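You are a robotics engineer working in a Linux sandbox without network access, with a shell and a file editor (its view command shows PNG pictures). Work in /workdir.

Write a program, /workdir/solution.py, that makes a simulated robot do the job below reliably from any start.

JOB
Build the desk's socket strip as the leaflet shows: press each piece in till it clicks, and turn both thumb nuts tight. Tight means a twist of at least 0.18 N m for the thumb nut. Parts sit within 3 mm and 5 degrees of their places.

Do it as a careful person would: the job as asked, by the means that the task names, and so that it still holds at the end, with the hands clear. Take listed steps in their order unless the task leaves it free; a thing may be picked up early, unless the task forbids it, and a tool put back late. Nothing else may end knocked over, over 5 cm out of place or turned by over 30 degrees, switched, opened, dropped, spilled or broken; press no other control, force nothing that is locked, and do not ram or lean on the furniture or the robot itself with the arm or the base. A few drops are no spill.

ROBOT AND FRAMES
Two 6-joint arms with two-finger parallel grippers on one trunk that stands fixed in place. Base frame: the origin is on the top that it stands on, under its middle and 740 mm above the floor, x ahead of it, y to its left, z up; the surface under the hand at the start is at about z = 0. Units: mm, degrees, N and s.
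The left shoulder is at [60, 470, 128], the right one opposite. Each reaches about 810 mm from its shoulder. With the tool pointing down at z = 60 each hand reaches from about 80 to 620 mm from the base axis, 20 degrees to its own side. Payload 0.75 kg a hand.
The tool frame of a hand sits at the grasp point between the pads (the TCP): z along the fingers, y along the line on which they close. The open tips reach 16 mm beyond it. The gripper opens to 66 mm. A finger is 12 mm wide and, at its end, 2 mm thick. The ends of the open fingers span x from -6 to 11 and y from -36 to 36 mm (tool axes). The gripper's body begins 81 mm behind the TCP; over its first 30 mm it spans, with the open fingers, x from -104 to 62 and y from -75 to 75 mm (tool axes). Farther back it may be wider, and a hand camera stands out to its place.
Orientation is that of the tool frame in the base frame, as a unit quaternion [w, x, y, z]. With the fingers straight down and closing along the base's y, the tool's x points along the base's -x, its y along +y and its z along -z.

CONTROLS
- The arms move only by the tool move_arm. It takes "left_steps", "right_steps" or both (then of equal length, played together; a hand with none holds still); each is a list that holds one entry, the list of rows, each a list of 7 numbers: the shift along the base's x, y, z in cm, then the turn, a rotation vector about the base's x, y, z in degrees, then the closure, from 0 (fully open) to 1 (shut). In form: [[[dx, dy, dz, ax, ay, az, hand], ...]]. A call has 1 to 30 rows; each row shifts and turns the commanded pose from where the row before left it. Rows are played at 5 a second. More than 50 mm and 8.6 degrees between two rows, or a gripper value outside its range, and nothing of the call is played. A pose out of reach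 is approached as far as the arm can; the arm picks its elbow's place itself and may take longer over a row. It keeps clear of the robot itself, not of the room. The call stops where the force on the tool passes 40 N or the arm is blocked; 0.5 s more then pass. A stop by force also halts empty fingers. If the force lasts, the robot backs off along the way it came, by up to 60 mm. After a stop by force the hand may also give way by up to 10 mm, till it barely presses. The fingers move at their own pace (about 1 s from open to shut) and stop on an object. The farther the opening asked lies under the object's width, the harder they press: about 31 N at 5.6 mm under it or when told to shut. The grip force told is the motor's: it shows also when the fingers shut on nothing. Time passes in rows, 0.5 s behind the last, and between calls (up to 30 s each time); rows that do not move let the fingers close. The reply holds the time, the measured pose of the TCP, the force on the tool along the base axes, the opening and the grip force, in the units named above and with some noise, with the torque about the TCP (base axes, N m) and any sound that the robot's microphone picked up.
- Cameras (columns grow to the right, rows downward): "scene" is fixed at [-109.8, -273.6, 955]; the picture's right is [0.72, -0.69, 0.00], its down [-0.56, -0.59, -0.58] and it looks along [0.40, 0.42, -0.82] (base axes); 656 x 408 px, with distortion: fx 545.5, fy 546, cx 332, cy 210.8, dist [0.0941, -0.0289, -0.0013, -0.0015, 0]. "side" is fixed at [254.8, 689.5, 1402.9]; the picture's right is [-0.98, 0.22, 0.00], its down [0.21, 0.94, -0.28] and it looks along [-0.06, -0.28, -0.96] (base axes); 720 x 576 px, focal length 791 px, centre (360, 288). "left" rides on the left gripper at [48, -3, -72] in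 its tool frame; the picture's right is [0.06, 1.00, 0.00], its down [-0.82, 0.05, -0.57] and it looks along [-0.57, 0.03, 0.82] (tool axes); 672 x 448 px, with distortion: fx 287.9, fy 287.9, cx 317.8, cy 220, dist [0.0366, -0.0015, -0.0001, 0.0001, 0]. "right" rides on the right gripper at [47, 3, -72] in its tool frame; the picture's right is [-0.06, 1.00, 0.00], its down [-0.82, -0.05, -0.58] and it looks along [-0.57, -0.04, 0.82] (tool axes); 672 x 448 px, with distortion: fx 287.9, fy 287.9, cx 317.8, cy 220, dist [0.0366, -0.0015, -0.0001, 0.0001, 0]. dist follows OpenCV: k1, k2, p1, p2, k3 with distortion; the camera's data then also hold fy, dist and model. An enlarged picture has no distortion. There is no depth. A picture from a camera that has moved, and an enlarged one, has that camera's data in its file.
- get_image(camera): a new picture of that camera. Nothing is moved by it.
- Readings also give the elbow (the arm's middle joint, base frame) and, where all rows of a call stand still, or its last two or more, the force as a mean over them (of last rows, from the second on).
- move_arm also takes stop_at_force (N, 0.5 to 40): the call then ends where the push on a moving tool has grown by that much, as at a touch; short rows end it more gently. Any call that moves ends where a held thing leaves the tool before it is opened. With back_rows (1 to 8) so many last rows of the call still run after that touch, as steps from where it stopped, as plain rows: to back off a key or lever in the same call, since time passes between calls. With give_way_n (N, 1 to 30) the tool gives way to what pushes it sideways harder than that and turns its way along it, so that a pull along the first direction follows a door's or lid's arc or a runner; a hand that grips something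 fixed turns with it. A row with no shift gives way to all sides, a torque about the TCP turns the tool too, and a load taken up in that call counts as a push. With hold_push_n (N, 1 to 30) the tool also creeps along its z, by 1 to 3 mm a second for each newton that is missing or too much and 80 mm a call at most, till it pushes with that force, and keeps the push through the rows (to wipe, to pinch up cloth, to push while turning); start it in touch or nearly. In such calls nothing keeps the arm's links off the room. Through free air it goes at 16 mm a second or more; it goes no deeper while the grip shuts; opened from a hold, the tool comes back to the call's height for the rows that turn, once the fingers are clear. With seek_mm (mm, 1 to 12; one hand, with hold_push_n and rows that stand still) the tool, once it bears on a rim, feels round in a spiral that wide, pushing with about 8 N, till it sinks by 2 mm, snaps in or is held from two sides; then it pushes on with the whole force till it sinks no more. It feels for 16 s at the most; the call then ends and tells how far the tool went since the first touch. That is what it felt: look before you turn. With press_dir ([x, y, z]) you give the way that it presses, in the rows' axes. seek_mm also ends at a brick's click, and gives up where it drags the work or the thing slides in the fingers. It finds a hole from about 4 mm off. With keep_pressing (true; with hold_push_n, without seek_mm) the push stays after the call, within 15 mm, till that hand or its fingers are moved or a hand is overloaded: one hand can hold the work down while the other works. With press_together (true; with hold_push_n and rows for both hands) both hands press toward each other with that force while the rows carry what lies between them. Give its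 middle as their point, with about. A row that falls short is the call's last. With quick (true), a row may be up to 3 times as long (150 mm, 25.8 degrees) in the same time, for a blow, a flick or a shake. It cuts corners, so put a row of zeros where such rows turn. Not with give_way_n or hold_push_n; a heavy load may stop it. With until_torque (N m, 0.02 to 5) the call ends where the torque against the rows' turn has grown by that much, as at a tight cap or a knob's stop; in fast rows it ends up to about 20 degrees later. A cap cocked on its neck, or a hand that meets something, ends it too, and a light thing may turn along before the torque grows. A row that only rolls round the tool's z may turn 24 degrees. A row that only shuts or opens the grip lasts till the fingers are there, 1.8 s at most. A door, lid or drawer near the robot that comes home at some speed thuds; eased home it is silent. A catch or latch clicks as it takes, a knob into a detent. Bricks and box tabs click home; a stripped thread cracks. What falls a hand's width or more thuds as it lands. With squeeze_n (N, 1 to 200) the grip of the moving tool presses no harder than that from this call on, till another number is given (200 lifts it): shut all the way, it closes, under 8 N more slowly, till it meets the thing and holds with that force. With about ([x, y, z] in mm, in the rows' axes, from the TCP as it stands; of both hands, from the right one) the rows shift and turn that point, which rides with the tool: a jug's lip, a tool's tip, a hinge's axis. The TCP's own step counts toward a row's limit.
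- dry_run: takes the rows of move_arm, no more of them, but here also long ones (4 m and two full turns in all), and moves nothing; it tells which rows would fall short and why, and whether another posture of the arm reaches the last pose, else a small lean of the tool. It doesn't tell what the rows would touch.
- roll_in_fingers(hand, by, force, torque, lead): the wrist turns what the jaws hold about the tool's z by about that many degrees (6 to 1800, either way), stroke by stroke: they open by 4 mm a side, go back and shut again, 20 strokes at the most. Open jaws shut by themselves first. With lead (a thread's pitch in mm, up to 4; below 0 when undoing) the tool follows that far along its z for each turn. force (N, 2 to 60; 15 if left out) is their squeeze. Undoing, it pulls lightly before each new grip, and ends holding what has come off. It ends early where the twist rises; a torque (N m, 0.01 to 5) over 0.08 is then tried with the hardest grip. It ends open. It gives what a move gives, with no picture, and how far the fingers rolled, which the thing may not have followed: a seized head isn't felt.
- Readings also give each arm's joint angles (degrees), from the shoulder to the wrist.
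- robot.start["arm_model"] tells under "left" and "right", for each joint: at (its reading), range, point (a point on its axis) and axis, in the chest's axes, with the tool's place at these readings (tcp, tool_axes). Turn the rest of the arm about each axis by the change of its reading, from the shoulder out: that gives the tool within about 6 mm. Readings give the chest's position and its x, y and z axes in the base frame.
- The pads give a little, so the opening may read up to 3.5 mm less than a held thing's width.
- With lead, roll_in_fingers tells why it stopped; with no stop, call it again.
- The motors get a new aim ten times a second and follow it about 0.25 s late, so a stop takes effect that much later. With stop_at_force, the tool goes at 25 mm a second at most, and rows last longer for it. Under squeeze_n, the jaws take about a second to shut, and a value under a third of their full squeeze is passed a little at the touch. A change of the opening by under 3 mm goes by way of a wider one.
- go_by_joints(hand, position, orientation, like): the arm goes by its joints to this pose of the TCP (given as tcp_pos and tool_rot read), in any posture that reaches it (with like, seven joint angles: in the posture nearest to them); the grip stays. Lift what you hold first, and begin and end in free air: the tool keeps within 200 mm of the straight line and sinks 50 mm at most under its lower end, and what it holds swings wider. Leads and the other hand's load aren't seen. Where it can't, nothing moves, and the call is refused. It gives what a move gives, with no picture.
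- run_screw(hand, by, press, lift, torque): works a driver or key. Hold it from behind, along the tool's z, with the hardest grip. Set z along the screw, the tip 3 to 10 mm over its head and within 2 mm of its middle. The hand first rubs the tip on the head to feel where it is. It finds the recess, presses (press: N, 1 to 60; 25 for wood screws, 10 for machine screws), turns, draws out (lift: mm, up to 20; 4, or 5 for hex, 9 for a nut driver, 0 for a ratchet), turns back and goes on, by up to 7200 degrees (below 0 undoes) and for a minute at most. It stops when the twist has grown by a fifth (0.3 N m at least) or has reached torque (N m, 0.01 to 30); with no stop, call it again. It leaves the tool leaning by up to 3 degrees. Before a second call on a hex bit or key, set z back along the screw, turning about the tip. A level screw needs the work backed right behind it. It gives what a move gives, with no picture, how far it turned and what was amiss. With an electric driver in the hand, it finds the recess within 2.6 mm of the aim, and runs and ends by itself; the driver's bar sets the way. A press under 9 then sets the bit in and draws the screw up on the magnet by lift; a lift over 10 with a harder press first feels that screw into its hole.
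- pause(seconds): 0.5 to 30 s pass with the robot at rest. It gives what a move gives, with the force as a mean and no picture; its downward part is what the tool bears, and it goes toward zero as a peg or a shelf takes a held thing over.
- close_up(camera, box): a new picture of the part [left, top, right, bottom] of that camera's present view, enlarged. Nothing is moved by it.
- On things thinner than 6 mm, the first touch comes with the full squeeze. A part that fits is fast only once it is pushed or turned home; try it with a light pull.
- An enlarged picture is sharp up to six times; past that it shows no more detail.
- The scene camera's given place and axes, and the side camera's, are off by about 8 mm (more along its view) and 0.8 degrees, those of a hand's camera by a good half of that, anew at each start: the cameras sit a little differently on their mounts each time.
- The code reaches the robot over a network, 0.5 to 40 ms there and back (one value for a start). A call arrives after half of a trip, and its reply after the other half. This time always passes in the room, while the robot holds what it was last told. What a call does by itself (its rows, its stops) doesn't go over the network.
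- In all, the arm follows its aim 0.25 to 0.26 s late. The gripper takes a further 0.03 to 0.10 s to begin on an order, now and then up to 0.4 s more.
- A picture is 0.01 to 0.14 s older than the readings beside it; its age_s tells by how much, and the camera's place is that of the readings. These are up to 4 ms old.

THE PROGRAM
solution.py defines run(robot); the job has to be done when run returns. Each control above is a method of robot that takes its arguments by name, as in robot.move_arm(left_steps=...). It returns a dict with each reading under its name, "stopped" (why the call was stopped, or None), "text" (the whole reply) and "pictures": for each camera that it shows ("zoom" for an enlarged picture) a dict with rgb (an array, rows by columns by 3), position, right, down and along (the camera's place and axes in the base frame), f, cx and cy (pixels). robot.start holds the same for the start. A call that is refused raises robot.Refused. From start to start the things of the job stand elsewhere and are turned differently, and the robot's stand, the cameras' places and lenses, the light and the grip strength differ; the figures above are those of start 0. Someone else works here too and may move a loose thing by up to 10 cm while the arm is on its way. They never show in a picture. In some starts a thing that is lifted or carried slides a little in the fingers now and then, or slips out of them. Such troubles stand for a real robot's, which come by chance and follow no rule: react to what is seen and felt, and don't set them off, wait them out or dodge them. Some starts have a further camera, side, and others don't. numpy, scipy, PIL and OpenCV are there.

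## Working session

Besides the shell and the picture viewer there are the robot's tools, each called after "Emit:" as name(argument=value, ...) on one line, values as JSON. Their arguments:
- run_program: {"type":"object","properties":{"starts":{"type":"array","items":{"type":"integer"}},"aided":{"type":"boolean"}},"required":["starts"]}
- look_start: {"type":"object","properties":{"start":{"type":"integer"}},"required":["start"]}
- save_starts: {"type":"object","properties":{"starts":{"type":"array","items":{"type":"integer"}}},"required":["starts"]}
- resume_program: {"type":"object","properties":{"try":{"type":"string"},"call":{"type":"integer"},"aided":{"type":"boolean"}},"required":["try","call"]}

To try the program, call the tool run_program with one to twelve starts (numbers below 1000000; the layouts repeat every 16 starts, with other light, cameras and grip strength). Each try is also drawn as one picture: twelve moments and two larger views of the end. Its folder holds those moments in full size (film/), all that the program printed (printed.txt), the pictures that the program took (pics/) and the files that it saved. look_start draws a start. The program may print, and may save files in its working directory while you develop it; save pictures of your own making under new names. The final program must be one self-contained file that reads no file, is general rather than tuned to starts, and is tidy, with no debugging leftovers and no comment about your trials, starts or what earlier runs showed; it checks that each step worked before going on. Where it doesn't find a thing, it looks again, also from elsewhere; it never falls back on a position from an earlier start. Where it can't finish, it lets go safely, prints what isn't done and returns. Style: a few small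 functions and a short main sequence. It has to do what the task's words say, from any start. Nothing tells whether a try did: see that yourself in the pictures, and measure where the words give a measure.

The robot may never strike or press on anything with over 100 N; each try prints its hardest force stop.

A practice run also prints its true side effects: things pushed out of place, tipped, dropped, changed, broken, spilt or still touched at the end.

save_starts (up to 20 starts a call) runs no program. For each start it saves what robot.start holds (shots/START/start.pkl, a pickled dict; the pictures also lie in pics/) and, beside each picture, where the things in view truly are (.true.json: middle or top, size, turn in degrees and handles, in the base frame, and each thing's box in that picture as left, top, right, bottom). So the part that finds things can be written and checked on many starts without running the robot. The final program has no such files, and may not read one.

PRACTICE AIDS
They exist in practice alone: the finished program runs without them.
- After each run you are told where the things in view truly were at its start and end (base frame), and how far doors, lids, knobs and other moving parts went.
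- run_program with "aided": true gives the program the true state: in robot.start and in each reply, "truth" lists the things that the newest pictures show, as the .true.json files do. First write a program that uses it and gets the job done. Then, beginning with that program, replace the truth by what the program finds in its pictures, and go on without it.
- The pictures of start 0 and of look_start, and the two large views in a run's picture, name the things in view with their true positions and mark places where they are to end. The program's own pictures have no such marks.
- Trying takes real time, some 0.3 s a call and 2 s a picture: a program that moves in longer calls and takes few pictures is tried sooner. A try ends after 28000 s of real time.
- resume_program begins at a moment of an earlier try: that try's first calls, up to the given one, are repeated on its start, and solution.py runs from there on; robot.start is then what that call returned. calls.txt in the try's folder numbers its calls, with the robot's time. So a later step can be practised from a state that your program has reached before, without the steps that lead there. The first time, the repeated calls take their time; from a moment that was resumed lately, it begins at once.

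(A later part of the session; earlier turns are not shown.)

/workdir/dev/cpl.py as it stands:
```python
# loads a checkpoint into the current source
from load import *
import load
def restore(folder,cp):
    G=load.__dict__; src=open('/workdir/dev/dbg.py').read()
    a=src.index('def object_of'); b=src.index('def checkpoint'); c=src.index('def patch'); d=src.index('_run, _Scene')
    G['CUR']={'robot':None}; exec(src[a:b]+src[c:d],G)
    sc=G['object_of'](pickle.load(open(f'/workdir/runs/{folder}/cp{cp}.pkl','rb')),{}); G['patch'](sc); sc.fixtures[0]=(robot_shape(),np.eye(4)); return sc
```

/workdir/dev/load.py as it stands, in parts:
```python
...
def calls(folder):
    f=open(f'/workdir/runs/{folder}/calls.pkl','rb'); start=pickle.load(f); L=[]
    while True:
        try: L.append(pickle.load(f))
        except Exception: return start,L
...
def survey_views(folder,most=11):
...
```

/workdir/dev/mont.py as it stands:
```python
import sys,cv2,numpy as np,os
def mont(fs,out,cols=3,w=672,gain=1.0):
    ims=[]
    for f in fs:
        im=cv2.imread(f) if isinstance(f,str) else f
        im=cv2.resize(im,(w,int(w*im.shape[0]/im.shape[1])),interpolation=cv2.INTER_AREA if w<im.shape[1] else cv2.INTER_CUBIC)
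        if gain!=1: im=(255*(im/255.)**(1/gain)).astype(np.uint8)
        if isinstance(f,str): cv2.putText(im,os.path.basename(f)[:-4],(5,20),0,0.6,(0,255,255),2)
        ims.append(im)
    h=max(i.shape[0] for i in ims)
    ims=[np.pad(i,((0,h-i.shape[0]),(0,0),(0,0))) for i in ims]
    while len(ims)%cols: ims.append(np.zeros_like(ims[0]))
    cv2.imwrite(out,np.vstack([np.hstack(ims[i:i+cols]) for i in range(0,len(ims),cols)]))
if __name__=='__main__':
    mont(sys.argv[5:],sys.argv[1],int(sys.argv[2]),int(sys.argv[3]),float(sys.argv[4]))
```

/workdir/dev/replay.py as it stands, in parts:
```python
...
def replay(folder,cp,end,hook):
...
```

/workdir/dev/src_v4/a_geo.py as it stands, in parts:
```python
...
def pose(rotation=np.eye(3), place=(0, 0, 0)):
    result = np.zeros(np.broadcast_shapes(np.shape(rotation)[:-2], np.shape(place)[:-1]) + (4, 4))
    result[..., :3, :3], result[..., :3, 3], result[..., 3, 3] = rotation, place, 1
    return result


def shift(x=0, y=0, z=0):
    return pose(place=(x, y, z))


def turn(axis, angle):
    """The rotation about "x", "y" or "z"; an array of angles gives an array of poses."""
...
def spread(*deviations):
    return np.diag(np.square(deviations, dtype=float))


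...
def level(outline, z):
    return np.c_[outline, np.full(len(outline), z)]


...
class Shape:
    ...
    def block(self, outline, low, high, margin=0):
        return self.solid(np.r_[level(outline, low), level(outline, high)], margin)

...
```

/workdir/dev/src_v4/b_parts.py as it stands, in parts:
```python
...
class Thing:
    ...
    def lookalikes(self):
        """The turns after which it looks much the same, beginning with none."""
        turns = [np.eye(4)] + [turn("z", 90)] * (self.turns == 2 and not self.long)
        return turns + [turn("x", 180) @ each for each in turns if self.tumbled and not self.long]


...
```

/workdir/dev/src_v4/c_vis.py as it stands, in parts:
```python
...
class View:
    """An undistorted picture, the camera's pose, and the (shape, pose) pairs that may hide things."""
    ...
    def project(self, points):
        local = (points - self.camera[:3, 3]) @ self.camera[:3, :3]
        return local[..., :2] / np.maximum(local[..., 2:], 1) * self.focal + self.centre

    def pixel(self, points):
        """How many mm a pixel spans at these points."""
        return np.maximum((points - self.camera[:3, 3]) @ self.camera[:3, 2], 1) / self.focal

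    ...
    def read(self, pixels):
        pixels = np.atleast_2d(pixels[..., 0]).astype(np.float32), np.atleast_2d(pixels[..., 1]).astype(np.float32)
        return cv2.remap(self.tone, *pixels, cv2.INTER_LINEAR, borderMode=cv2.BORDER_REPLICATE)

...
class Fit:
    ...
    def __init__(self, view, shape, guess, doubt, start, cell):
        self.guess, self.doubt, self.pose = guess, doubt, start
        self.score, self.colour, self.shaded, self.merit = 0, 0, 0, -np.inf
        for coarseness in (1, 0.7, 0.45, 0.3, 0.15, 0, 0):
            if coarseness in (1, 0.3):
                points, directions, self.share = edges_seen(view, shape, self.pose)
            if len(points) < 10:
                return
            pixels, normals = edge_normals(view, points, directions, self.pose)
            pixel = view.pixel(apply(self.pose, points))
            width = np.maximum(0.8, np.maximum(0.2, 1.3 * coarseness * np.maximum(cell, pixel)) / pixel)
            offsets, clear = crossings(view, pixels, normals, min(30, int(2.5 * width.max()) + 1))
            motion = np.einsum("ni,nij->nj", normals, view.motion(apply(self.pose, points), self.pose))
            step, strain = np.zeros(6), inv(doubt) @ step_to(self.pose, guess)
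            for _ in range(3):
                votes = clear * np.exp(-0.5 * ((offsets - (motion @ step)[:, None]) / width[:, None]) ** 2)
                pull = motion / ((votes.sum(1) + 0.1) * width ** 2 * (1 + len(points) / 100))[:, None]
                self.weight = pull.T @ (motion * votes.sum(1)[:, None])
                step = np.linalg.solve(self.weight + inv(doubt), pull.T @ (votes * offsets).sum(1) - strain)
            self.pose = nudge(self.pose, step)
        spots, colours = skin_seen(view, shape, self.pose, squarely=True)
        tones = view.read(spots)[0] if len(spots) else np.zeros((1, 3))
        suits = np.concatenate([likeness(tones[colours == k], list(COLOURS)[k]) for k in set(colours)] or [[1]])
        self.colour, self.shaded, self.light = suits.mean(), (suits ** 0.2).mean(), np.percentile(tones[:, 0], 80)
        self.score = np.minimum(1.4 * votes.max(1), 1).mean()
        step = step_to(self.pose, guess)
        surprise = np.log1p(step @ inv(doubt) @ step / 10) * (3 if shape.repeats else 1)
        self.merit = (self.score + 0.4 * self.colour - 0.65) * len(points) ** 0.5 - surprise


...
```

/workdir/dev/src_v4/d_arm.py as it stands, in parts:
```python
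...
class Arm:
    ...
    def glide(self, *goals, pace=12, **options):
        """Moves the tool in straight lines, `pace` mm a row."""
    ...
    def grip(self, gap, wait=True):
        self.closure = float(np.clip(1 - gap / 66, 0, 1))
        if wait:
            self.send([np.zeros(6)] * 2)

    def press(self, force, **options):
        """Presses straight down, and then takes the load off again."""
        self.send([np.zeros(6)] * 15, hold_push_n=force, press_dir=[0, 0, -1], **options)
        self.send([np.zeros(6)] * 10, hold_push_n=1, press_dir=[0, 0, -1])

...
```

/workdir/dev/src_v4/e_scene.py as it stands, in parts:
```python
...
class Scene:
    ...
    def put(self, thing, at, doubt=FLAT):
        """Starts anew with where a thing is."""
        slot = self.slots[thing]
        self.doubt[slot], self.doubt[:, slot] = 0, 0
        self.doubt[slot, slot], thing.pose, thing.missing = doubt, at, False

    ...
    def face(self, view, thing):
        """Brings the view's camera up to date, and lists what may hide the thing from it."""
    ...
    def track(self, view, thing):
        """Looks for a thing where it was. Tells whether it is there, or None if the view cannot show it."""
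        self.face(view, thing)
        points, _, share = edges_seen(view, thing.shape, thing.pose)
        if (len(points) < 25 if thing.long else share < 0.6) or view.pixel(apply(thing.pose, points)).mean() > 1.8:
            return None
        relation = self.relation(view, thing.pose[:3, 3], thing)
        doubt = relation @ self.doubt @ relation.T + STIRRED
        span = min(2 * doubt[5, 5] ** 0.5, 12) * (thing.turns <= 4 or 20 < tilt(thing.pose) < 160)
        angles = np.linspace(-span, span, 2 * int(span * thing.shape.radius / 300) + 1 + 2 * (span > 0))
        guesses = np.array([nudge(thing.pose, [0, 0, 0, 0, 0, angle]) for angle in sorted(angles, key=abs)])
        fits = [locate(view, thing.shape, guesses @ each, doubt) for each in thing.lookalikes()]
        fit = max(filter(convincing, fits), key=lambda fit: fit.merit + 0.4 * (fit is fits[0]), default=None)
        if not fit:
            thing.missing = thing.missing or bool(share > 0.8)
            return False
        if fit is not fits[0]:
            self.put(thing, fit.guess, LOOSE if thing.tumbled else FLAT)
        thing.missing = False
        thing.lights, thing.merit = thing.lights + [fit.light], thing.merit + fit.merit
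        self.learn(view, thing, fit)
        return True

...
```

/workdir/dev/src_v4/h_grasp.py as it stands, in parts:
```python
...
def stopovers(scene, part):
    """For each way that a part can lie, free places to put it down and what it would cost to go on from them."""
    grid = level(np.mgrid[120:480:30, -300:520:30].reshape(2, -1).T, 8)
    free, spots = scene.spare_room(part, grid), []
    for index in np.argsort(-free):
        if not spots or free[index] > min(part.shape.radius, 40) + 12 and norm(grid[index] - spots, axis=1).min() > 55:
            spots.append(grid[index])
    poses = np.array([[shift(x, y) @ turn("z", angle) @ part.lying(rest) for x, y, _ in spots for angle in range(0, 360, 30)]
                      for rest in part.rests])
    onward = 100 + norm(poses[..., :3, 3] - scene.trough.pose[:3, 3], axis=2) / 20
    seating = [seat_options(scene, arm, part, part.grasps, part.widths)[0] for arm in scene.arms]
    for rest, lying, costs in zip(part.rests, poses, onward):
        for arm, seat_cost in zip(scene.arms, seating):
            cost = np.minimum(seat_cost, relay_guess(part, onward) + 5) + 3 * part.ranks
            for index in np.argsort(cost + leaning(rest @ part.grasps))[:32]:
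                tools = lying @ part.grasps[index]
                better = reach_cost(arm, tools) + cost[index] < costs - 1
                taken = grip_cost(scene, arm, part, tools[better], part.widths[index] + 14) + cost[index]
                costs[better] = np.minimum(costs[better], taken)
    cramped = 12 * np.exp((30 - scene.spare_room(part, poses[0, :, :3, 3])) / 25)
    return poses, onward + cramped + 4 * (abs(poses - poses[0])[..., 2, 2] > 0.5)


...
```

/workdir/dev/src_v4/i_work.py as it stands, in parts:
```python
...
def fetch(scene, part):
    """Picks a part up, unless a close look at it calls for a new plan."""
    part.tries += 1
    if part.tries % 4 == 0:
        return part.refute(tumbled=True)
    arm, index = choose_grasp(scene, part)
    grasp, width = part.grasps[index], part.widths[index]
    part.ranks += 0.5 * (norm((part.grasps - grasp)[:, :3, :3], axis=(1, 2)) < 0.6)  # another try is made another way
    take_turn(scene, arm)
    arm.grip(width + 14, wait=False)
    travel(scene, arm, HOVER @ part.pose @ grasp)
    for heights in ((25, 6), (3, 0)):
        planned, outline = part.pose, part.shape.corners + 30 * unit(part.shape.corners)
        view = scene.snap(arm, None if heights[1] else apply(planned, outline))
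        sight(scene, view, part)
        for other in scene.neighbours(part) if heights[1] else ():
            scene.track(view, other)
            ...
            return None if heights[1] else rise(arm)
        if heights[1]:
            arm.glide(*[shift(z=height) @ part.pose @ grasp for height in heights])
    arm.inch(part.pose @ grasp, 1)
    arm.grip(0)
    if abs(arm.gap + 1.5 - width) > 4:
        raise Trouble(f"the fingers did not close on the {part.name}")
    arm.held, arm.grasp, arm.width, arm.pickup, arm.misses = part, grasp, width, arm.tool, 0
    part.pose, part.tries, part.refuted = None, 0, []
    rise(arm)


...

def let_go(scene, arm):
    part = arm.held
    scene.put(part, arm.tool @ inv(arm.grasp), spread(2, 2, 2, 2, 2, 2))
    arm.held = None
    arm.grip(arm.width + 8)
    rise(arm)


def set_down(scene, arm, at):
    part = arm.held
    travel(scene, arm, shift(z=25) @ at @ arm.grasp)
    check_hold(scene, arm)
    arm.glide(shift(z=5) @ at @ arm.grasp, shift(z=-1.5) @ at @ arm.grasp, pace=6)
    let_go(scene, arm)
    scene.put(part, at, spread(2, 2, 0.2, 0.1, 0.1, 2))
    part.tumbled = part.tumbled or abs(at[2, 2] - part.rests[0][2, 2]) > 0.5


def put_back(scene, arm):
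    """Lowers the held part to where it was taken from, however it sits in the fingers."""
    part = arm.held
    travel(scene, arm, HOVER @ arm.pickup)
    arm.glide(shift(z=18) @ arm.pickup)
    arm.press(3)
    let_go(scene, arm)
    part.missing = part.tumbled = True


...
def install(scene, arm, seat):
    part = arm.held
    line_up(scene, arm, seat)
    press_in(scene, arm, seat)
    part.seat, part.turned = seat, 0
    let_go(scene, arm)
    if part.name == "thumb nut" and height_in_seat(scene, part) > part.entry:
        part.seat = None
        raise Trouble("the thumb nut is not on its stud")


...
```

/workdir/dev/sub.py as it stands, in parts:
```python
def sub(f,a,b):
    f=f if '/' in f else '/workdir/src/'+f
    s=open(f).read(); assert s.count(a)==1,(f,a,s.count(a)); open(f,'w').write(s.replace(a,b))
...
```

View /workdir/v/a.png

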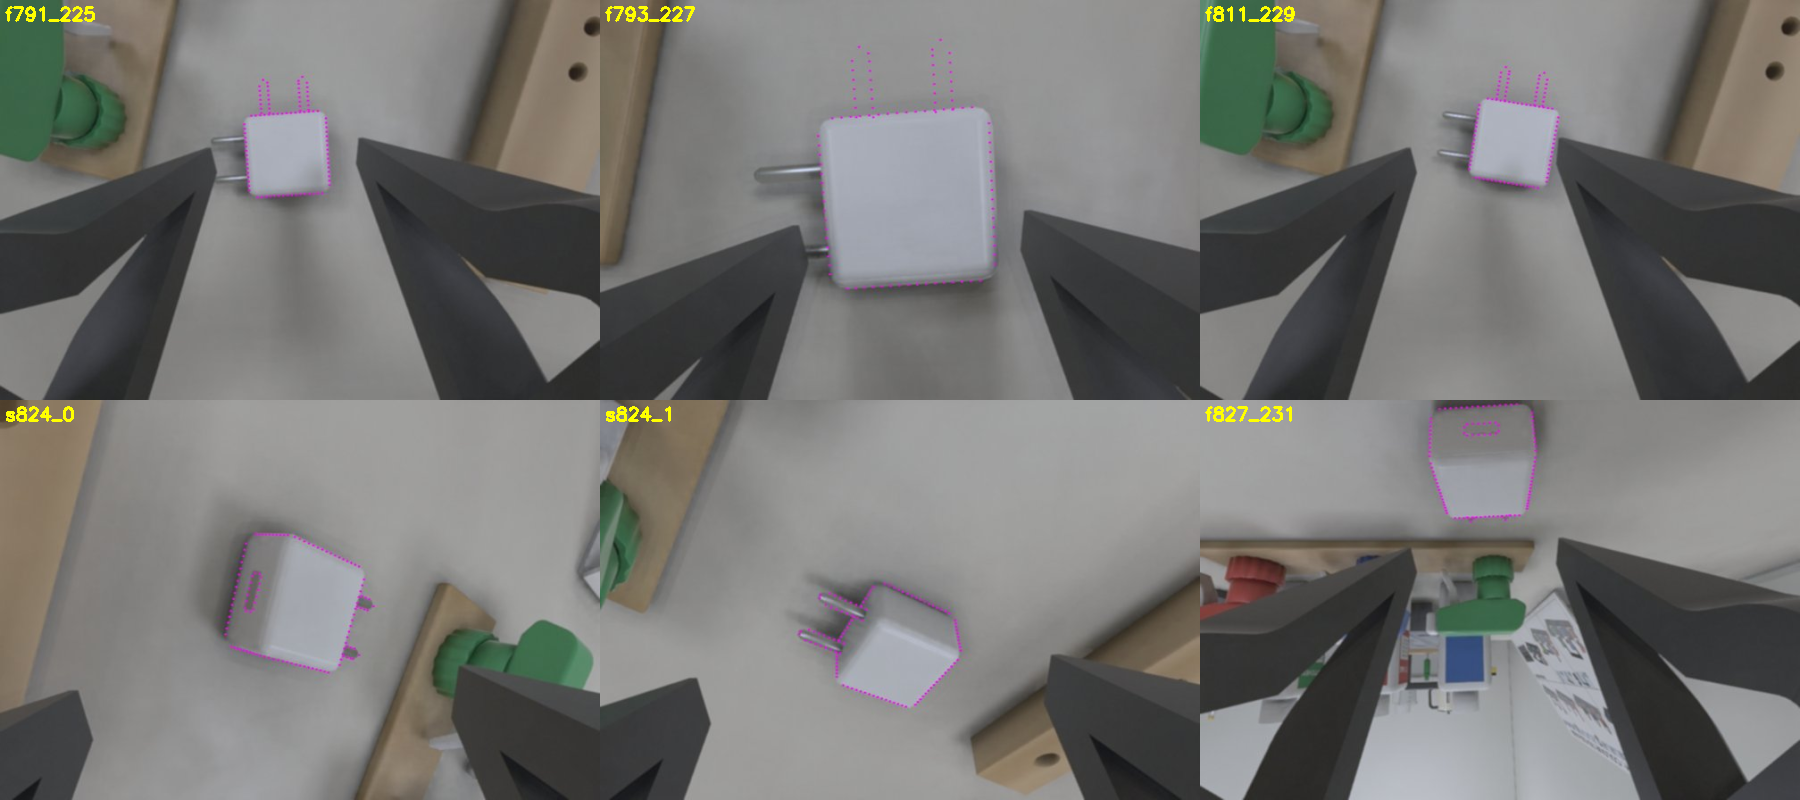

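```bash
cd /workdir && for d in runs/024_*; do echo $d $(grep -m1 "find block" $d/log.txt | cut -c13-); done; cat dev/load.py; cd dev; python3 - <<'E'
from load import *
import cv2
from cpl import restore
out=[]
for f,cp in (('024_start45',253),('024_start16',155)):
    start,L=calls(f); sc=restore(f,cp); b=sc.block.pose[:3,3]; print(b)
    for cam in ('scene',):
        p=start['pictures'][cam]; C=pose(np.c_[p['right'],p['down'],p['along']],p['position'])
        v=View(p,C); im=p['rgb'][...,::-1].copy(); im=cv2.resize(im,None,fx=1.4,fy=1.4)
        for dy in (650,700,750,800):
            for x in range(0,700,25):
                u=v.project(np.array([[x,b[1]+dy,0]]))[0]*1.4; cv2.circle(im,tuple(u.astype(int)),2,(0,0,255) if dy%100 else (255,0,0),-1)
        out.append(im)
cv2.imwrite('/workdir/v/a.png',np.hstack(out))
E
```

```text
runs/024_start16 [367.8 -47. 11.9] yaw -180 tilt 0
runs/024_start18 [367.8 14.5 12. ] yaw -0 tilt 0
runs/024_start23 [379. -40.8 11.9] yaw 1 tilt 0
runs/024_start24 [ 363.3 -137.8 12. ] yaw 180 tilt 0
runs/024_start33 [ 365.7 -131.2 12. ] yaw 0 tilt 0
runs/024_start36 [312. -83.5 12. ] yaw 0 tilt 0
runs/024_start45 [ 361.2 -129.1 12. ] yaw 0 tilt 0
runs/024_start47 [ 360.6 -127. 12. ] yaw 0 tilt 0
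import os; os.environ.setdefault('OMP_NUM_THREADS','1'); os.environ.setdefault('OPENBLAS_NUM_THREADS','1')
import glob,sys,pickle,time,json; sys.path.insert(0,'/workdir/dev')
for f in sorted(glob.glob(os.environ.get('SRC','/workdir/src')+'/[a-y]_*.py')): exec(compile(open(f).read(),f,'exec'))
from mont import mont
np.set_printoptions(suppress=True,linewidth=200,precision=2)
cv2.setNumThreads(1)
def truth(st):
    T={}
    for f in glob.glob(f'/workdir/shots/{st}/pics/*.true.json'):
        for t in json.load(open(f))['things']: T[(t['name'],tuple(t['centre']))]=t
    return list(T.values())
def draw(view,rgb,items,gain=1.4,im=None,col=(255,0,255)):
    if im is None: im=(255*(rgb[:,:,::-1]/255.)**(1/gain)).astype(np.uint8).copy()
    for sh,T in items:
        for u in view.project(apply(T,edges_seen(view,sh,T)[0])): cv2.circle(im,tuple((u*16).astype(int)),9,col,-1,cv2.LINE_AA,4)
    return im
def versus(thing,tr):
    c=[t for t in tr if thing.name in t['name']]
    if thing.pose is None or not c: return None
    t=min(c,key=lambda t:norm(thing.pose[:3,3]-t['centre'])); d=thing.pose[:3,3]-t['centre']; d[2]+=12*(thing.name=='trough')+2*('switch' in thing.name)
    return np.r_[d,(np.degrees(np.arctan2(thing.pose[1,0],thing.pose[0,0]))-t['yaw']+90)%180-90 if thing.turns<3 else 0]
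def calls(folder):
    f=open(f'/workdir/runs/{folder}/calls.pkl','rb'); start=pickle.load(f); L=[]
    while True:
        try: L.append(pickle.load(f))
        except Exception: return start,L
def unpack(r):
    r=dict(r); r['pictures']={k:{**p,'rgb':cv2.imdecode(p['rgb'],1)} for k,p in r['pictures'].items()}; return r
class Shown:
    reply=None
    def close_up(s,camera,box): return s.reply or dict(pictures=dict(zoom=s.start["pictures"][camera]))
def survey_views(folder,most=11):
    rb=Shown(); rb.start,L=calls(folder); sc=Scene(rb); V=[]; n=0
    for name,kw,r in L:
        if name=='move_arm': sc.arms['right_steps' in kw].take(r)
        else:
            arm=sc.arms[kw['camera']=='right']; rb.reply=unpack(r); n+=1
            if n<3: arm.find_mount()
            elif len(V)>=most: break
            else: V.append(sc.snap(arm)); V[-1].rgb=rb.reply['pictures']['zoom']['rgb']
    return sc,V
def true_pose(thing,t):
    c=np.array(t['centre'],float); c[2]-=12*(thing.name=='trough')+2*('switch' in thing.name)
    return shift(*c)@turn('z',t['yaw'])@thing.rests[0]
STARTS=[0,2,3,5,6,7,8,10,12,13]
[ 366.05 -134.     12.07]
[363.5  -38.43  12.08]
```

View /workdir/v/a.png

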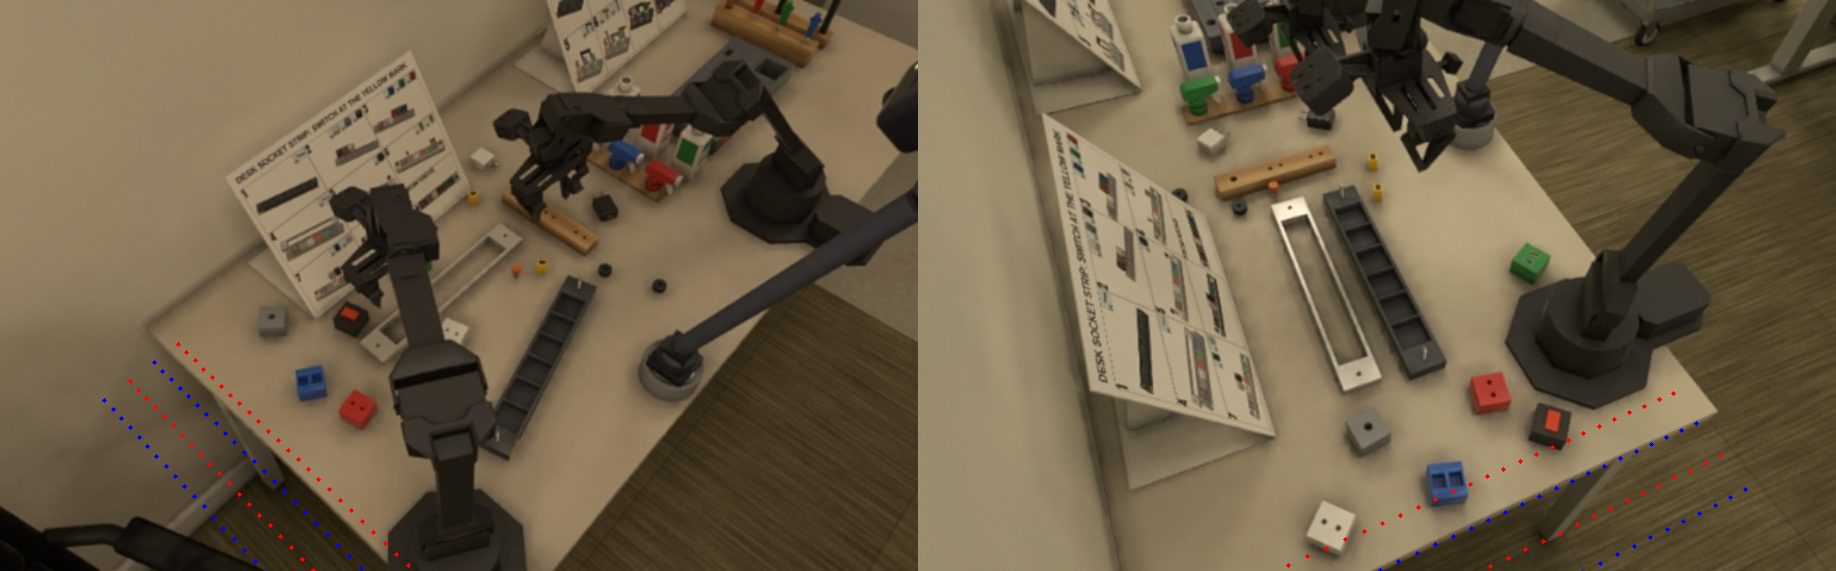

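```bash
cd /workdir/dev && cat sub.py && python3 - <<'E'
from sub import *
sub('h_grasp', "grid = level(np.mgrid[120:480:30, -300:520:30].reshape(2, -1).T, 8)", "grid = level(np.mgrid[120:480:30, -190:570:30].reshape(2, -1).T + [0, scene.block.pose[1, 3]], 8)")
sub('b_parts', '''        turns = [np.eye(4)] + [turn("z", 90)]''', '''        if "charger" in self.name:
            return shift(z=9.5) @ turn("y", [0, 90, 180, 270]) @ shift(z=-9.5)
        turns = [np.eye(4)] + [turn("z", 90)]''')
sub('i_work', '''def let_go(scene, arm):
    part = arm.held
    scene.put(part, arm.tool @ inv(arm.grasp), spread(2, 2, 2, 2, 2, 2))
    arm.held = None
    arm.grip(arm.width + 8)''', '''def let_go(scene, arm, opening):
    part = arm.held
    scene.put(part, arm.tool @ inv(arm.grasp), spread(2, 2, 2, 2, 2, 2))
    arm.held = None
    arm.grip(arm.width + opening)''')
sub('i_work', '''    arm.glide(shift(z=5) @ at @ arm.grasp, shift(z=-1.5) @ at @ arm.grasp, pace=6)
    let_go(scene, arm)''', '''    arm.glide(shift(z=4) @ at @ arm.grasp, pace=6)
    arm.press(2)
    let_go(scene, arm, 14)''')
sub('i_work', '''    arm.press(3)
    let_go(scene, arm)''', '''    arm.press(2)
    let_go(scene, arm, 14)''')
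sub('i_work', '''    part.seat, part.turned = seat, 0
    let_go(scene, arm)''', '''    part.seat, part.turned = seat, 0
    let_go(scene, arm, 8)''')
sub('i_work', '''    part.ranks += 0.5 * (norm((part.grasps - grasp)[:, :3, :3], axis=(1, 2)) < 0.6)  # another try is made another way
''', '''    shunned = part.tries * (norm((part.grasps - grasp)[:, :3, :3], axis=(1, 2)) < 0.6)
    part.ranks += shunned  # if this try fails, the next is made another way
''')
sub('i_work', '''    part.pose, part.tries, part.refuted = None, 0, []
''', '''    part.pose, part.tries, part.refuted, part.ranks = None, 0, [], part.ranks - shunned
''')
E
```

```text
def sub(f,a,b):
    f=f if '/' in f else '/workdir/src/'+f
    s=open(f).read(); assert s.count(a)==1,(f,a,s.count(a)); open(f,'w').write(s.replace(a,b))
def swap(f,name,new):
    import re
    f='/workdir/src/'+f; s=open(f).read(); m=re.search(r'^( *)def '+name+r'\(.*?(?=^(?:\1def |\1@|def |class |# ---|[A-Z@])|\Z)',s,re.S|re.M); assert m,name
    tail=m[0][len(m[0].rstrip('\n')):]; open(f,'w').write(s[:m.start()]+(new.strip('\n')+tail if new else '')+s[m.end():])Traceback (most recent call last):
  File "<stdin>", line 2, in <module>
  File "/workdir/dev/sub.py", line 3, in sub
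    s=open(f).read(); assert s.count(a)==1,(f,a,s.count(a)); open(f,'w').write(s.replace(a,b))
      ~~~~^^^
FileNotFoundError: [Errno 2] No such file or directory: '/workdir/src/h_grasp'
```

```bash
cd /workdir/dev && sed -i "s#f=f if '/' in f else '/workdir/src/'+f#f=f if '/' in f else '/workdir/src/'+f.replace('.py','')+'.py'#; s#f='/workdir/src/'+f; s#f='/workdir/src/'+f.replace('.py','')+'.py'; s#" sub.py && python3 - <<'E'
from sub import *
sub('h_grasp', "grid = level(np.mgrid[120:480:30, -300:520:30].reshape(2, -1).T, 8)", "grid = level(np.mgrid[120:480:30, -190:570:30].reshape(2, -1).T + [0, scene.block.pose[1, 3]], 8)")
sub('b_parts', '''        turns = [np.eye(4)] + [turn("z", 90)]''', '''        if "charger" in self.name:
            return shift(z=9.5) @ turn("y", [0, 90, 180, 270]) @ shift(z=-9.5)
        turns = [np.eye(4)] + [turn("z", 90)]''')
sub('i_work', '''def let_go(scene, arm):
    part = arm.held
    scene.put(part, arm.tool @ inv(arm.grasp), spread(2, 2, 2, 2, 2, 2))
    arm.held = None
    arm.grip(arm.width + 8)''', '''def let_go(scene, arm, opening):
    part = arm.held
    scene.put(part, arm.tool @ inv(arm.grasp), spread(2, 2, 2, 2, 2, 2))
    arm.held = None
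    arm.grip(arm.width + opening)''')
sub('i_work', '''    arm.glide(shift(z=5) @ at @ arm.grasp, shift(z=-1.5) @ at @ arm.grasp, pace=6)
    let_go(scene, arm)''', '''    arm.glide(shift(z=4) @ at @ arm.grasp, pace=6)
    arm.press(2)
    let_go(scene, arm, 14)''')
sub('i_work', '''    arm.press(3)
    let_go(scene, arm)''', '''    arm.press(2)
    let_go(scene, arm, 14)''')
sub('i_work', '''    part.seat, part.turned = seat, 0
    let_go(scene, arm)''', '''    part.seat, part.turned = seat, 0
    let_go(scene, arm, 8)''')
sub('i_work', '''    part.ranks += 0.5 * (norm((part.grasps - grasp)[:, :3, :3], axis=(1, 2)) < 0.6)  # another try is made another way
''', '''    shunned = part.tries * (norm((part.grasps - grasp)[:, :3, :3], axis=(1, 2)) < 0.6)
    part.ranks += shunned  # if this try fails, the next is made another way
''')
sub('i_work', '''    part.pose, part.tries, part.refuted = None, 0, []
''', '''    part.pose, part.tries, part.refuted, part.ranks = None, 0, [], part.ranks - shunned
''')
E
cat > t57.py <<'E'
# refits logged pictures with other minimum edge widths
from replay import replay
import numpy as np, sys
def hook(G,who,view,shape,guesses,doubt,f,n):
    if not f or who in('trough','block'): return
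    if 'alt' not in G:
        src=open('/workdir/src/c_vis.py').read(); G['alt']=[]
        for w in ('0.3','0.4'):
            H=dict(G); exec(src.replace('np.maximum(0.2, 1.3','np.maximum(%s, 1.3'%w),H); G['alt'].append(H['locate'])
    fs=[L(view,shape,guesses,doubt) for L in G['alt']]
    print(n,who[:14],'px %.2f'%view.pixel(f.pose[None,:3,3])[0],'N',len(G['edges_seen'](view,shape,f.pose)[0]),['%.2f'%x.score for x in [f]+fs],np.round(G['step_to'](fs[0].pose,f.pose),2)[:3],np.round(G['step_to'](fs[1].pose,f.pose),2)[:3])
replay(sys.argv[1],int(sys.argv[2]),int(sys.argv[3]),hook)
E
python3 t57.py 024_start47 319 325; python3 t57.py 024_start47 486 491;  python3 t57.py 024_start45 297 305; python3 t57.py 024_start33 786 794
```

```text
322 thumb nut px 0.50 N 82 ['0.76', '0.76', '0.77'] [0. 0. 0.] [ 0.  0. -0.]
322 yellow network px 0.37 N 49 ['0.60', '0.64', '0.69'] [ 0.  -0.1  0.1] [ 0.1 -0.3  0.2]
322 yellow network px 0.37 N 53 ['0.77', '0.81', '0.89'] [-0.  -0.   0.1] [-0.  -0.   0.4]
324 thumb nut px 0.21 N 80 ['0.43', '0.62', '0.72'] [-0.1 -0.1  0.1] [-0.1 -0.1  0.2]
789 white charger px 0.44 N 92 ['0.52', '0.52', '0.57'] [0. 0. 0.] [-0.  -0.  -0.1]
789 white charger px 0.46 N 77 ['0.43', '0.43', '0.44'] [0. 0. 0.] [-0.   0.   0.2]
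791 white charger px 0.44 N 96 ['0.53', '0.53', '0.57'] [0. 0. 0.] [-0.  -0.  -0.1]
791 white charger px 0.44 N 108 ['0.37', '0.37', '0.38'] [0. 0. 0.] [ 0. -0.  0.]
793 white charger px 0.22 N 96 ['0.60', '0.61', '0.60'] [-0.   0.1  0.1] [-0.   0.2  0.2]
793 white charger px 0.22 N 77 ['0.37', '0.34', '0.38'] [-0.1  0.3  0.1] [-0.1  0.4  0.3]Traceback (most recent call last):
  File "/workdir/dev/t57.py", line 12, in <module>
    replay(sys.argv[1],int(sys.argv[2]),int(sys.argv[3]),hook)
    ~~~~~~^^^^^^^^^^^^^^^^^^^^^^^^^^^^^^^^^^^^^^^^^^^^^^^^^^^^
  File "/workdir/dev/replay.py", line 24, in replay
    try: G['run'](r)
         ~~~~~~~~^^^
  File "solution.py", line 1758, in run
    try: _run(robot)
         ~~~~^^^^^^^
  File "solution.py", line 1641, in run
    finished = all(fit_part(scene, part) for part in scene.parts)
  File "solution.py", line 1641, in <genexpr>
    finished = all(fit_part(scene, part) for part in scene.parts)
                   ~~~~~~~~^^^^^^^^^^^^^
  File "solution.py", line 1635, in fit_part
    patience -= 1 if attempt(scene, next_step, part) else 3
                     ~~~~~~~^^^^^^^^^^^^^^^^^^^^^^^^
  File "solution.py", line 1623, in attempt
    action(scene, *arguments)
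    ~~~~~~^^^^^^^^^^^^^^^^^^^
  File "solution.py", line 1739, in next_step
    _next(scene, part)
    ~~~~~^^^^^^^^^^^^^
  File "solution.py", line 1617, in next_step
    fetch(scene, part)
    ~~~~~^^^^^^^^^^^^^
  File "solution.py", line 1721, in outer
    try: r = inner(scene, *a)
             ~~~~~^^^^^^^^^^^
  File "solution.py", line 1348, in fetch
    travel(scene, arm, HOVER @ part.pose @ grasp)
    ~~~~~~^^^^^^^^^^^^^^^^^^^^^^^^^^^^^^^^^^^^^^^
  File "solution.py", line 1090, in travel
    arm.follow(best[1])
    ~~~~~~~~~~^^^^^^^^^
  File "solution.py", line 695, in follow
    reply = self.send(steps[first:first + 30], **options)
  File "solution.py", line 677, in send
    return self.take(self.robot.move_arm(**{self.side + "_steps": [rows]}, **options))
                     ~~~~~~~~~~~~~~~~~~~^^^^^^^^^^^^^^^^^^^^^^^^^^^^^^^^^^^^^^^^^^^^^
  File "solution.py", line 1665, in call
    r = getattr(s.robot, name)(**kw); s.n += 1; s.t = r.get('t', s.t)
  File "/workdir/dev/replay.py", line 14, in c
    assert s.L[s.n-first][0]==name,(s.n,name); s.n+=1
           ^^^^^^^^^^^^^^^^^^^^^^^
AssertionError: (487, 'move_arm')
Traceback (most recent call last):
  File "/workdir/dev/t57.py", line 12, in <module>
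    replay(sys.argv[1],int(sys.argv[2]),int(sys.argv[3]),hook)
    ~~~~~~^^^^^^^^^^^^^^^^^^^^^^^^^^^^^^^^^^^^^^^^^^^^^^^^^^^^
  File "/workdir/dev/replay.py", line 24, in replay
    try: G['run'](r)
         ~~~~~~~~^^^
  File "solution.py", line 1758, in run
    try: _run(robot)
         ~~~~^^^^^^^
  File "solution.py", line 1641, in run
    finished = all(fit_part(scene, part) for part in scene.parts)
  File "solution.py", line 1641, in <genexpr>
    finished = all(fit_part(scene, part) for part in scene.parts)
                   ~~~~~~~~^^^^^^^^^^^^^
  File "solution.py", line 1635, in fit_part
    patience -= 1 if attempt(scene, next_step, part) else 3
                     ~~~~~~~^^^^^^^^^^^^^^^^^^^^^^^^
  File "solution.py", line 1623, in attempt
    action(scene, *arguments)
    ~~~~~~^^^^^^^^^^^^^^^^^^^
  File "solution.py", line 1739, in next_step
    _next(scene, part)
    ~~~~~^^^^^^^^^^^^^
  File "solution.py", line 1617, in next_step
    fetch(scene, part)
    ~~~~~^^^^^^^^^^^^^
  File "solution.py", line 1721, in outer
    try: r = inner(scene, *a)
             ~~~~~^^^^^^^^^^^
  File "solution.py", line 1348, in fetch
    travel(scene, arm, HOVER @ part.pose @ grasp)
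    ~~~~~~^^^^^^^^^^^^^^^^^^^^^^^^^^^^^^^^^^^^^^^
  File "solution.py", line 1090, in travel
    arm.follow(best[1])
    ~~~~~~~~~~^^^^^^^^^
  File "solution.py", line 695, in follow
    reply = self.send(steps[first:first + 30], **options)
  File "solution.py", line 677, in send
    return self.take(self.robot.move_arm(**{self.side + "_steps": [rows]}, **options))
                     ~~~~~~~~~~~~~~~~~~~^^^^^^^^^^^^^^^^^^^^^^^^^^^^^^^^^^^^^^^^^^^^^
  File "solution.py", line 1665, in call
    r = getattr(s.robot, name)(**kw); s.n += 1; s.t = r.get('t', s.t)
  File "/workdir/dev/replay.py", line 14, in c
    assert s.L[s.n-first][0]==name,(s.n,name); s.n+=1
           ^^^^^^^^^^^^^^^^^^^^^^^
AssertionError: (298, 'move_arm')
```

```bash
cd /workdir/dev && python3 - <<'E'
from sub import *
sub('c_vis', "np.maximum(0.2, 1.3", "np.maximum(0.32, 1.3")
sub('c_vis', '''        self.merit = (self.score + 0.4 * self.colour - 0.65) * len(points) ** 0.5 - surprise''', '''        self.size = len(points) ** 0.5
        self.merit = (self.score + 0.4 * self.colour - 0.65) * self.size - surprise''')
sub('e_scene', '''key=lambda fit: fit.merit + 0.4 * (fit is fits[0]), default=None)''', '''key=lambda fit: (fit.merit + 0.4 * (fit is fits[0])) * fit.size, default=None)''')
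E
cat t17.py t14.py; (python3 t17.py > /tmp/t17.txt 2>&1 &) ; timeout 550 python3 t14.py 024_start16 024_start18 024_start23 024_start24 024_start33 024_start36 024_start45 024_start47 2>&1 | cut -c1-200
```

```text
from load import *
import load
for st in map(int,sys.argv[1:]) if sys.argv[1:] else [0]+list(range(2,15)):
    rb=Shown(); rb.start=pickle.load(open(f'/workdir/shots/{st}/start.pkl','rb')); sc=Scene(rb); tr=truth(st); used=[]; sc.unknown=[]
    for th in sc.things[1:]:
        t=[t for t in tr if th.name in t['name'] and t not in used][0]; used.append(t); sc.put(th,true_pose(th,t))
    B={0:(362,-40),2:(367,19),3:(314,-83),4:(318,-83),5:(362,-138),6:(361,-134),7:(372,-35),11:(367,-44),9:(372,-135),8:(370,-131),10:(370,-134),12:(368,-132),13:(365,-137)}.get(st)
    if B: sc.put(sc.block,shift(*B,12)); sc.fixtures.append((furniture_shape(250+{7:-50,11:120,15:-45}.get(st,0)),shift(*B,12)))
    out=[]; t0=time.process_time()
    for p in sc.parts:
        o=p.name[:3]+p.name.split()[-1][0]+':'
        for k in range(4):
            try: arm,i=choose_grasp(sc,p)
            except Trouble: o+='STUCK'; break
            sc.active=arm; g=p.grasps[i]; o+=f'{arm.side[0].upper()}{180-tilt(p.pose@g):.0f}'
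            (c,),(seat,)=seat_options(sc,arm,p,g[None],p.widths[i:i+1])
            if c>RELAY+8:
                c2,at=stopover_option(sc,arm,p,g,p.widths[i],*stopovers(sc,p))
                if c2<c: p.pose=at; o+=f'>{180-tilt(at@g):.0f}({at[0,3]:.0f},{at[1,3]:.0f},{tilt(at):.0f})'; continue
            o+=f'>{180-tilt(seat@g):.0f}c{c:.0f}'; break
        p.pose=None; sc.trough.shape.add(p.shape,seat); p.seats[:]=[s for s in p.seats if norm(s[:3,3]-seat[:3,3])>1]; out.append(o)
    print(st,f'{time.process_time()-t0:.0f}s',' '.join(out),flush=True)
from load import *
for folder in sys.argv[1:]:
    if 'start' not in folder: folder='009_start'+folder
    sc,V=survey_views(folder); tr=truth(int(folder.split('start')[1])%16); t0=time.process_time()
    take_stock(sc,V)
    print(folder,f'{time.process_time()-t0:.0f}s',sc.block.pose is not None and sc.block.pose[:2,3].round(),' '.join(f"{t.name.split()[0][:3]}{t.name.split()[-1][:1]}:"+('MISSING' if versus(t,tr) is None else f'{norm(versus(t,tr)[:3]):.0f}'+(f'/{versus(t,tr)[3]:.0f}' if abs((versus(t,tr)[3]+45)%90-45)>3 else '')) for t in sc.things[1:]),flush=True)
024_start16 47s [364. -39.] trot:4 blam:3 grem:6 whim:7 redm:3 grem:6 blum:1 facf:4 thun:7 thun:4 yeli:6 yeli:5/3 orac:5 whic:7 blac:7
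024_start18 52s [367.  13.] trot:4 blam:1 grem:4 whim:2 redm:5 grem:3 blum:4 facf:4 thun:7 thun:2 yeli:7 yeli:5 orac:5 whic:3 blac:7
024_start23 52s [366. -33.] trot:3 blam:5 grem:5 whim:0 redm:7 grem:5 blum:4 facf:4 thun:3 thun:4 yeli:3 yeli:1/3 orac:3 whic:3/-4 blac:4
024_start24 68s [ 364. -137.] trot:6 blam:6 grem:4 whim:7 redm:5 grem:6 blum:4 facf:6 thun:9 thun:4 yeli:13/-12 yeli:7/5 orac:15 whic:10 blac:14
024_start33 57s [ 365. -132.] trot:MISSING blam:MISSING grem:MISSING whim:MISSING redm:MISSING grem:MISSING blum:MISSING facf:MISSING thun:MISSING thun:MISSING yeli:MISSING yeli:MISSING orac:MISSING w
024_start36 53s [317. -82.] trot:2 blam:4 grem:3 whim:3 redm:3 grem:4 blum:3 facf:1 thun:1 thun:4 yeli:3 yeli:1 orac:5 whic:348/23 blac:MISSING
024_start45 52s [ 363. -130.] trot:2 blam:6 grem:3 whim:3 redm:5 grem:3 blum:6 facf:4 thun:3 thun:5 yeli:4/12 yeli:2/-10 orac:2 whic:6 blac:7
024_start47 62s [ 364. -133.] trot:MISSING blam:MISSING grem:MISSING whim:MISSING redm:MISSING grem:MISSING blum:MISSING facf:MISSING thun:MISSING thun:MISSING yeli:MISSING yeli:MISSING orac:MISSING w
```

```bash
cd /workdir/dev && grep "find.*charger" ../runs/024_start36/log.txt; cat /tmp/t17.txt; cat t46.py; python3 t46.py 024_start36 "white charger" 2>&1 | cut -c1-160 | head -20
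```

```text
  find white charger [439.6   6.5   9.4] yaw -29 tilt 90
  find black charger [ 92.7 -56.7   9.4] yaw -11 tilt 90
0 47s blam:L10>10c4 grem:L0>0c2 whim:L0>0c2 redm:L10>10c4 grem:L20>20c4 blum:L0>0c2 facf:L0>0c2 thun:R20>20(120,100,0)L0>0c2 thun:L10>10(120,160,0)L0>0c3 yeli:L0>0c1 yeli:L0>0c2 orac:L0>0c2 whic:R0>0(150,-50,90)L40>50c9 blac:L40>50c11
2 37s blam:L0>0c3 grem:L0>0c2 whim:L0>0c2 redm:L20>20c5 grem:L0>0c2 blum:L0>0c2 facf:L0>0c2 thun:L0>0c2 thun:R0>0(210,-81,0)L0>0c3 yeli:L0>0c1 yeli:L20>20c3 orac:L0>0c2 whic:L0>0(390,579,90)L40>50c9 blac:R30>30(120,189,90)L40>50c11
3 36s blam:L0>0c3 grem:L20>20c5 whim:L10>10c4 redm:L0>0c2 grem:L10>10c4 blum:L0>0c2 facf:L0>0c2 thun:L0>0c2 thun:R0>0(120,27,0)L0>0c3 yeli:L0>0c1 yeli:R10>10c2 orac:L0>0c2 whic:R0>0(120,-123,90)L40>50c9 blac:R0>0(120,-153,90)L40>50c12
4 51s blam:L0>0c3 grem:L0>0c2 whim:L0>0c2 redm:L0>0c2 grem:L20>20c4 blum:L0>0c2 facf:L0>0c2 thun:L0>0c2 thun:R0>0(120,57,0)L0>0c4 yeli:L0>0c1 yeli:L0>0c1 orac:R10>10(120,87,0)L0>0c2 whic:R10>10(180,-183,90)L40>50c9 blac:L0>0(360,147,90)L40>50c10
5 22s blam:L10>10c4 grem:L10>10c3 whim:L0>0c2 redm:L0>0c2 grem:L20>20c5 blum:L0>0c2 facf:L0>0c2 thun:R0>0c2 thun:R0>0(120,-28,0)L0>0c3 yeli:R20>20c4 yeli:R20>20c6 orac:L0>0c2 whic:L40>50c8 blac:R40>50c10
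6 27s blam:L0>0c2 grem:L0>0c2 whim:L0>0c2 redm:L0>0c2 grem:L0>0c2 blum:L0>0c2 facf:L0>0c2 thun:R0>0c2 thun:R0>0(180,6,0)L0>0c3 yeli:R0>0c2 yeli:R0>0c2 orac:L20>20c3 whic:L0>0(150,126,90)L40>50c8 blac:L40>50c11
7 13s blam:L0>0c3 grem:L20>20c4 whim:L0>0c2 redm:L0>0c2 grem:L0>0c2 blum:L0>0c2 facf:L0>0c2 thun:L0>0c2 thun:L0>0c3 yeli:R20>20c5 yeli:L20>20c3 orac:L0>0c2 whic:L0>0(450,525,90)L40>50c9 blac:L40>50c11
8 29s blam:L0>0c2 grem:L10>10c4 whim:L20>20c4 redm:L10>10c4 grem:L0>0c2 blum:L0>0c3 facf:L0>0c2 thun:R0>0c2 thun:L0>0c3 yeli:L0>0c2 yeli:L10>10c2 orac:R0>0(150,-21,0)L0>0c1 whic:R0>0(150,-81,90)L40>50c9 blac:L40>50c10
9 48s blam:L0>0c2 grem:L0>0c2 whim:L0>0c2 redm:L10>10c3 grem:L0>0c2 blum:L10>10c3 facf:L0>0c2 thun:L0>0c2 thun:R10>10(150,-85,0)R0>0c2 yeli:R10>10c2 yeli:R20>20c3 orac:R0>0(150,-25,0)L0>0c1 whic:R0>0(150,-115,90)L40>50c8 blac:R0>0(150,-55,90)L40>50c10
10 81s blam:L0>0c2 grem:L0>0c2 whim:L0>0c2 redm:L0>0c2 grem:L0>0c2 blum:L20>20c6 facf:L0>0c2 thun:R0>0c2 thun:R0>0(120,-54,0)L0>0c3 yeli:R10>10(360,36,0)L0>0c2 yeli:R0>0(120,-54,0)L0>0c2 orac:R10>10c2 whic:R20>20(120,-114,90)R40>50c8 blac:R10>10(120,-114,90)R40>50c10
11 2s blam:L0>0c3 grem:L0>0c2 whim:L0>0c2 redm:L20>20c10 grem:L0>0c2 blum:L0>0c2 facf:L0>0c2 thun:R0>0c3 thun:L0>0c3 yeli:R10>10c3 yeli:R10>10c3 orac:L20>20c3 whic:L30>60c13 blac:L30>60c14
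from load import *
import load
folder,name=sys.argv[1:3]
sc,V=survey_views(folder)
inner=Scene.sightings
def sightings(self,thing,views):
    for fit,view,at,d in inner(self,thing,views):
        if thing.name==name: print(V.index(view),fit.pose[:3,3].round(),'s%.2f c%.2f sh%.2f m%.1f'%(fit.score,fit.colour,fit.share,fit.merit))
        yield fit,view,at,d
Scene.sightings=sightings
c0=Scene.confirm
def confirm(self,thing,at,d,views):
    r=c0(self,thing,at,d,views)
    if thing.name==name: print('confirm',at[:3,3].round(),r)
    return r
Scene.confirm=confirm
lp=load.likely_places
def likely(view,thing):
    for p in lp(view,thing):
        if thing.name==name: print('   place',V.index(view),np.round(p,2))
        yield p
load.likely_places=likely
take_stock(sc,V)
   place 0 [  0.79 435.     6.     0.  ]
   place 0 [  0.35 180.    18.     0.  ]
   place 0 [  0.3 309.   81.    0. ]
   place 1 [  0.4  87.  -39.    0. ]
   place 1 [  0.27 183.    21.     0.  ]
   place 1 [ 0.24 99.   63.    0.  ]
   place 2 [  0.71 435.     6.     0.  ]
   place 2 [  0.66 357.    54.     0.  ]
   place 2 [  0.51 282.    66.     0.  ]
   place 3 [  0.62 432.     9.     0.  ]
   place 3 [   0.43  237.   -120.      0.  ]
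   place 3 [  0.23 189.   -81.     0.  ]
   place 4 [  0.84 432.     3.     0.  ]
   place 4 [  0.25 336.   384.     0.  ]
   place 4 [  0.22 375.   300.     0.  ]
   place 5 [  0.56  87.   -63.     0.  ]
   place 5 [  0.19  72.   189.     0.  ]
   place 5 [  0.17 183.   249.     0.  ]
   place 6 [  0.82 435.     9.     0.  ]
   place 6 [  0.28  84.   -66.     0.  ]
```

```bash
cd /workdir/dev && python3 t46.py 024_start36 "white charger" 2>&1 | grep -v place | cut -c1-160 | head -20; python3 - <<'E'
from load import *
sc,V=survey_views('024_start36')
ims=[]
for k in (0,1,4,5,6,2):
    v=V[k]; sc.face(v,None)
    for p in ([437,3,20],[91,-57,20]):
        u=v.project(np.array([p]))[0].astype(int); im=cv2.copyMakeBorder(v.rgb[...,::-1],60,60,60,60,0)
        if (u>0).all() and (u<v.size).all(): ims.append(cv2.resize(im[u[1]:u[1]+120,u[0]:u[0]+120],None,fx=2,fy=2)); print(k,p,v.read(v.project(np.array([p])))[0], v.arm.side)
cv2.imwrite('/workdir/v/a.png',np.hstack(ims[:8]))
E
```

```text
4 [442.   3.  11.] s0.76 c0.99 sh0.52 m3.7
6 [442.   2.   9.] s0.71 c0.90 sh0.89 m4.0
2 [367.  50.  10.] s0.48 c0.75 sh0.93 m1.2
5 [ 81. -68.   8.] s0.85 c0.73 sh0.81 m4.9
2 [298.  66.   9.] s0.44 c0.58 sh0.96 m-0.2
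3 [ 246. -108.   10.] s0.17 c0.47 sh0.65 m-2.9
1 [ 86. -41.   9.] s0.32 c0.92 sh1.00 m0.3
7 [363. 459.   9.] s0.13 c0.65 sh0.47 m-2.5
0 [196.  13.   8.] s0.09 c0.92 sh0.56 m-2.0
7 [521. 624.  11.] s0.35 c0.40 sh1.00 m-1.6
confirm [ 87. -63.  10.] 1
0 [437, 3, 20] [[-0.04  0.01 -0.  ]] right
0 [91, -57, 20] [[-1.18  0.02  0.1 ]] right
1 [91, -57, 20] [[ 0.14 -0.05 -0.15]] right
4 [437, 3, 20] [[ 0.31 -0.03 -0.08]] left
4 [91, -57, 20] [[-0.78 -0.03 -0.08]] left
5 [91, -57, 20] [[-0.61 -0.03 -0.13]] left
6 [437, 3, 20] [[ 0.24 -0.03 -0.07]] left
6 [91, -57, 20] [[-0.62 -0.03 -0.12]] left
2 [437, 3, 20] [[-0.1  -0.   -0.01]] right
2 [91, -57, 20] [[-0.83  0.01  0.01]] right
```

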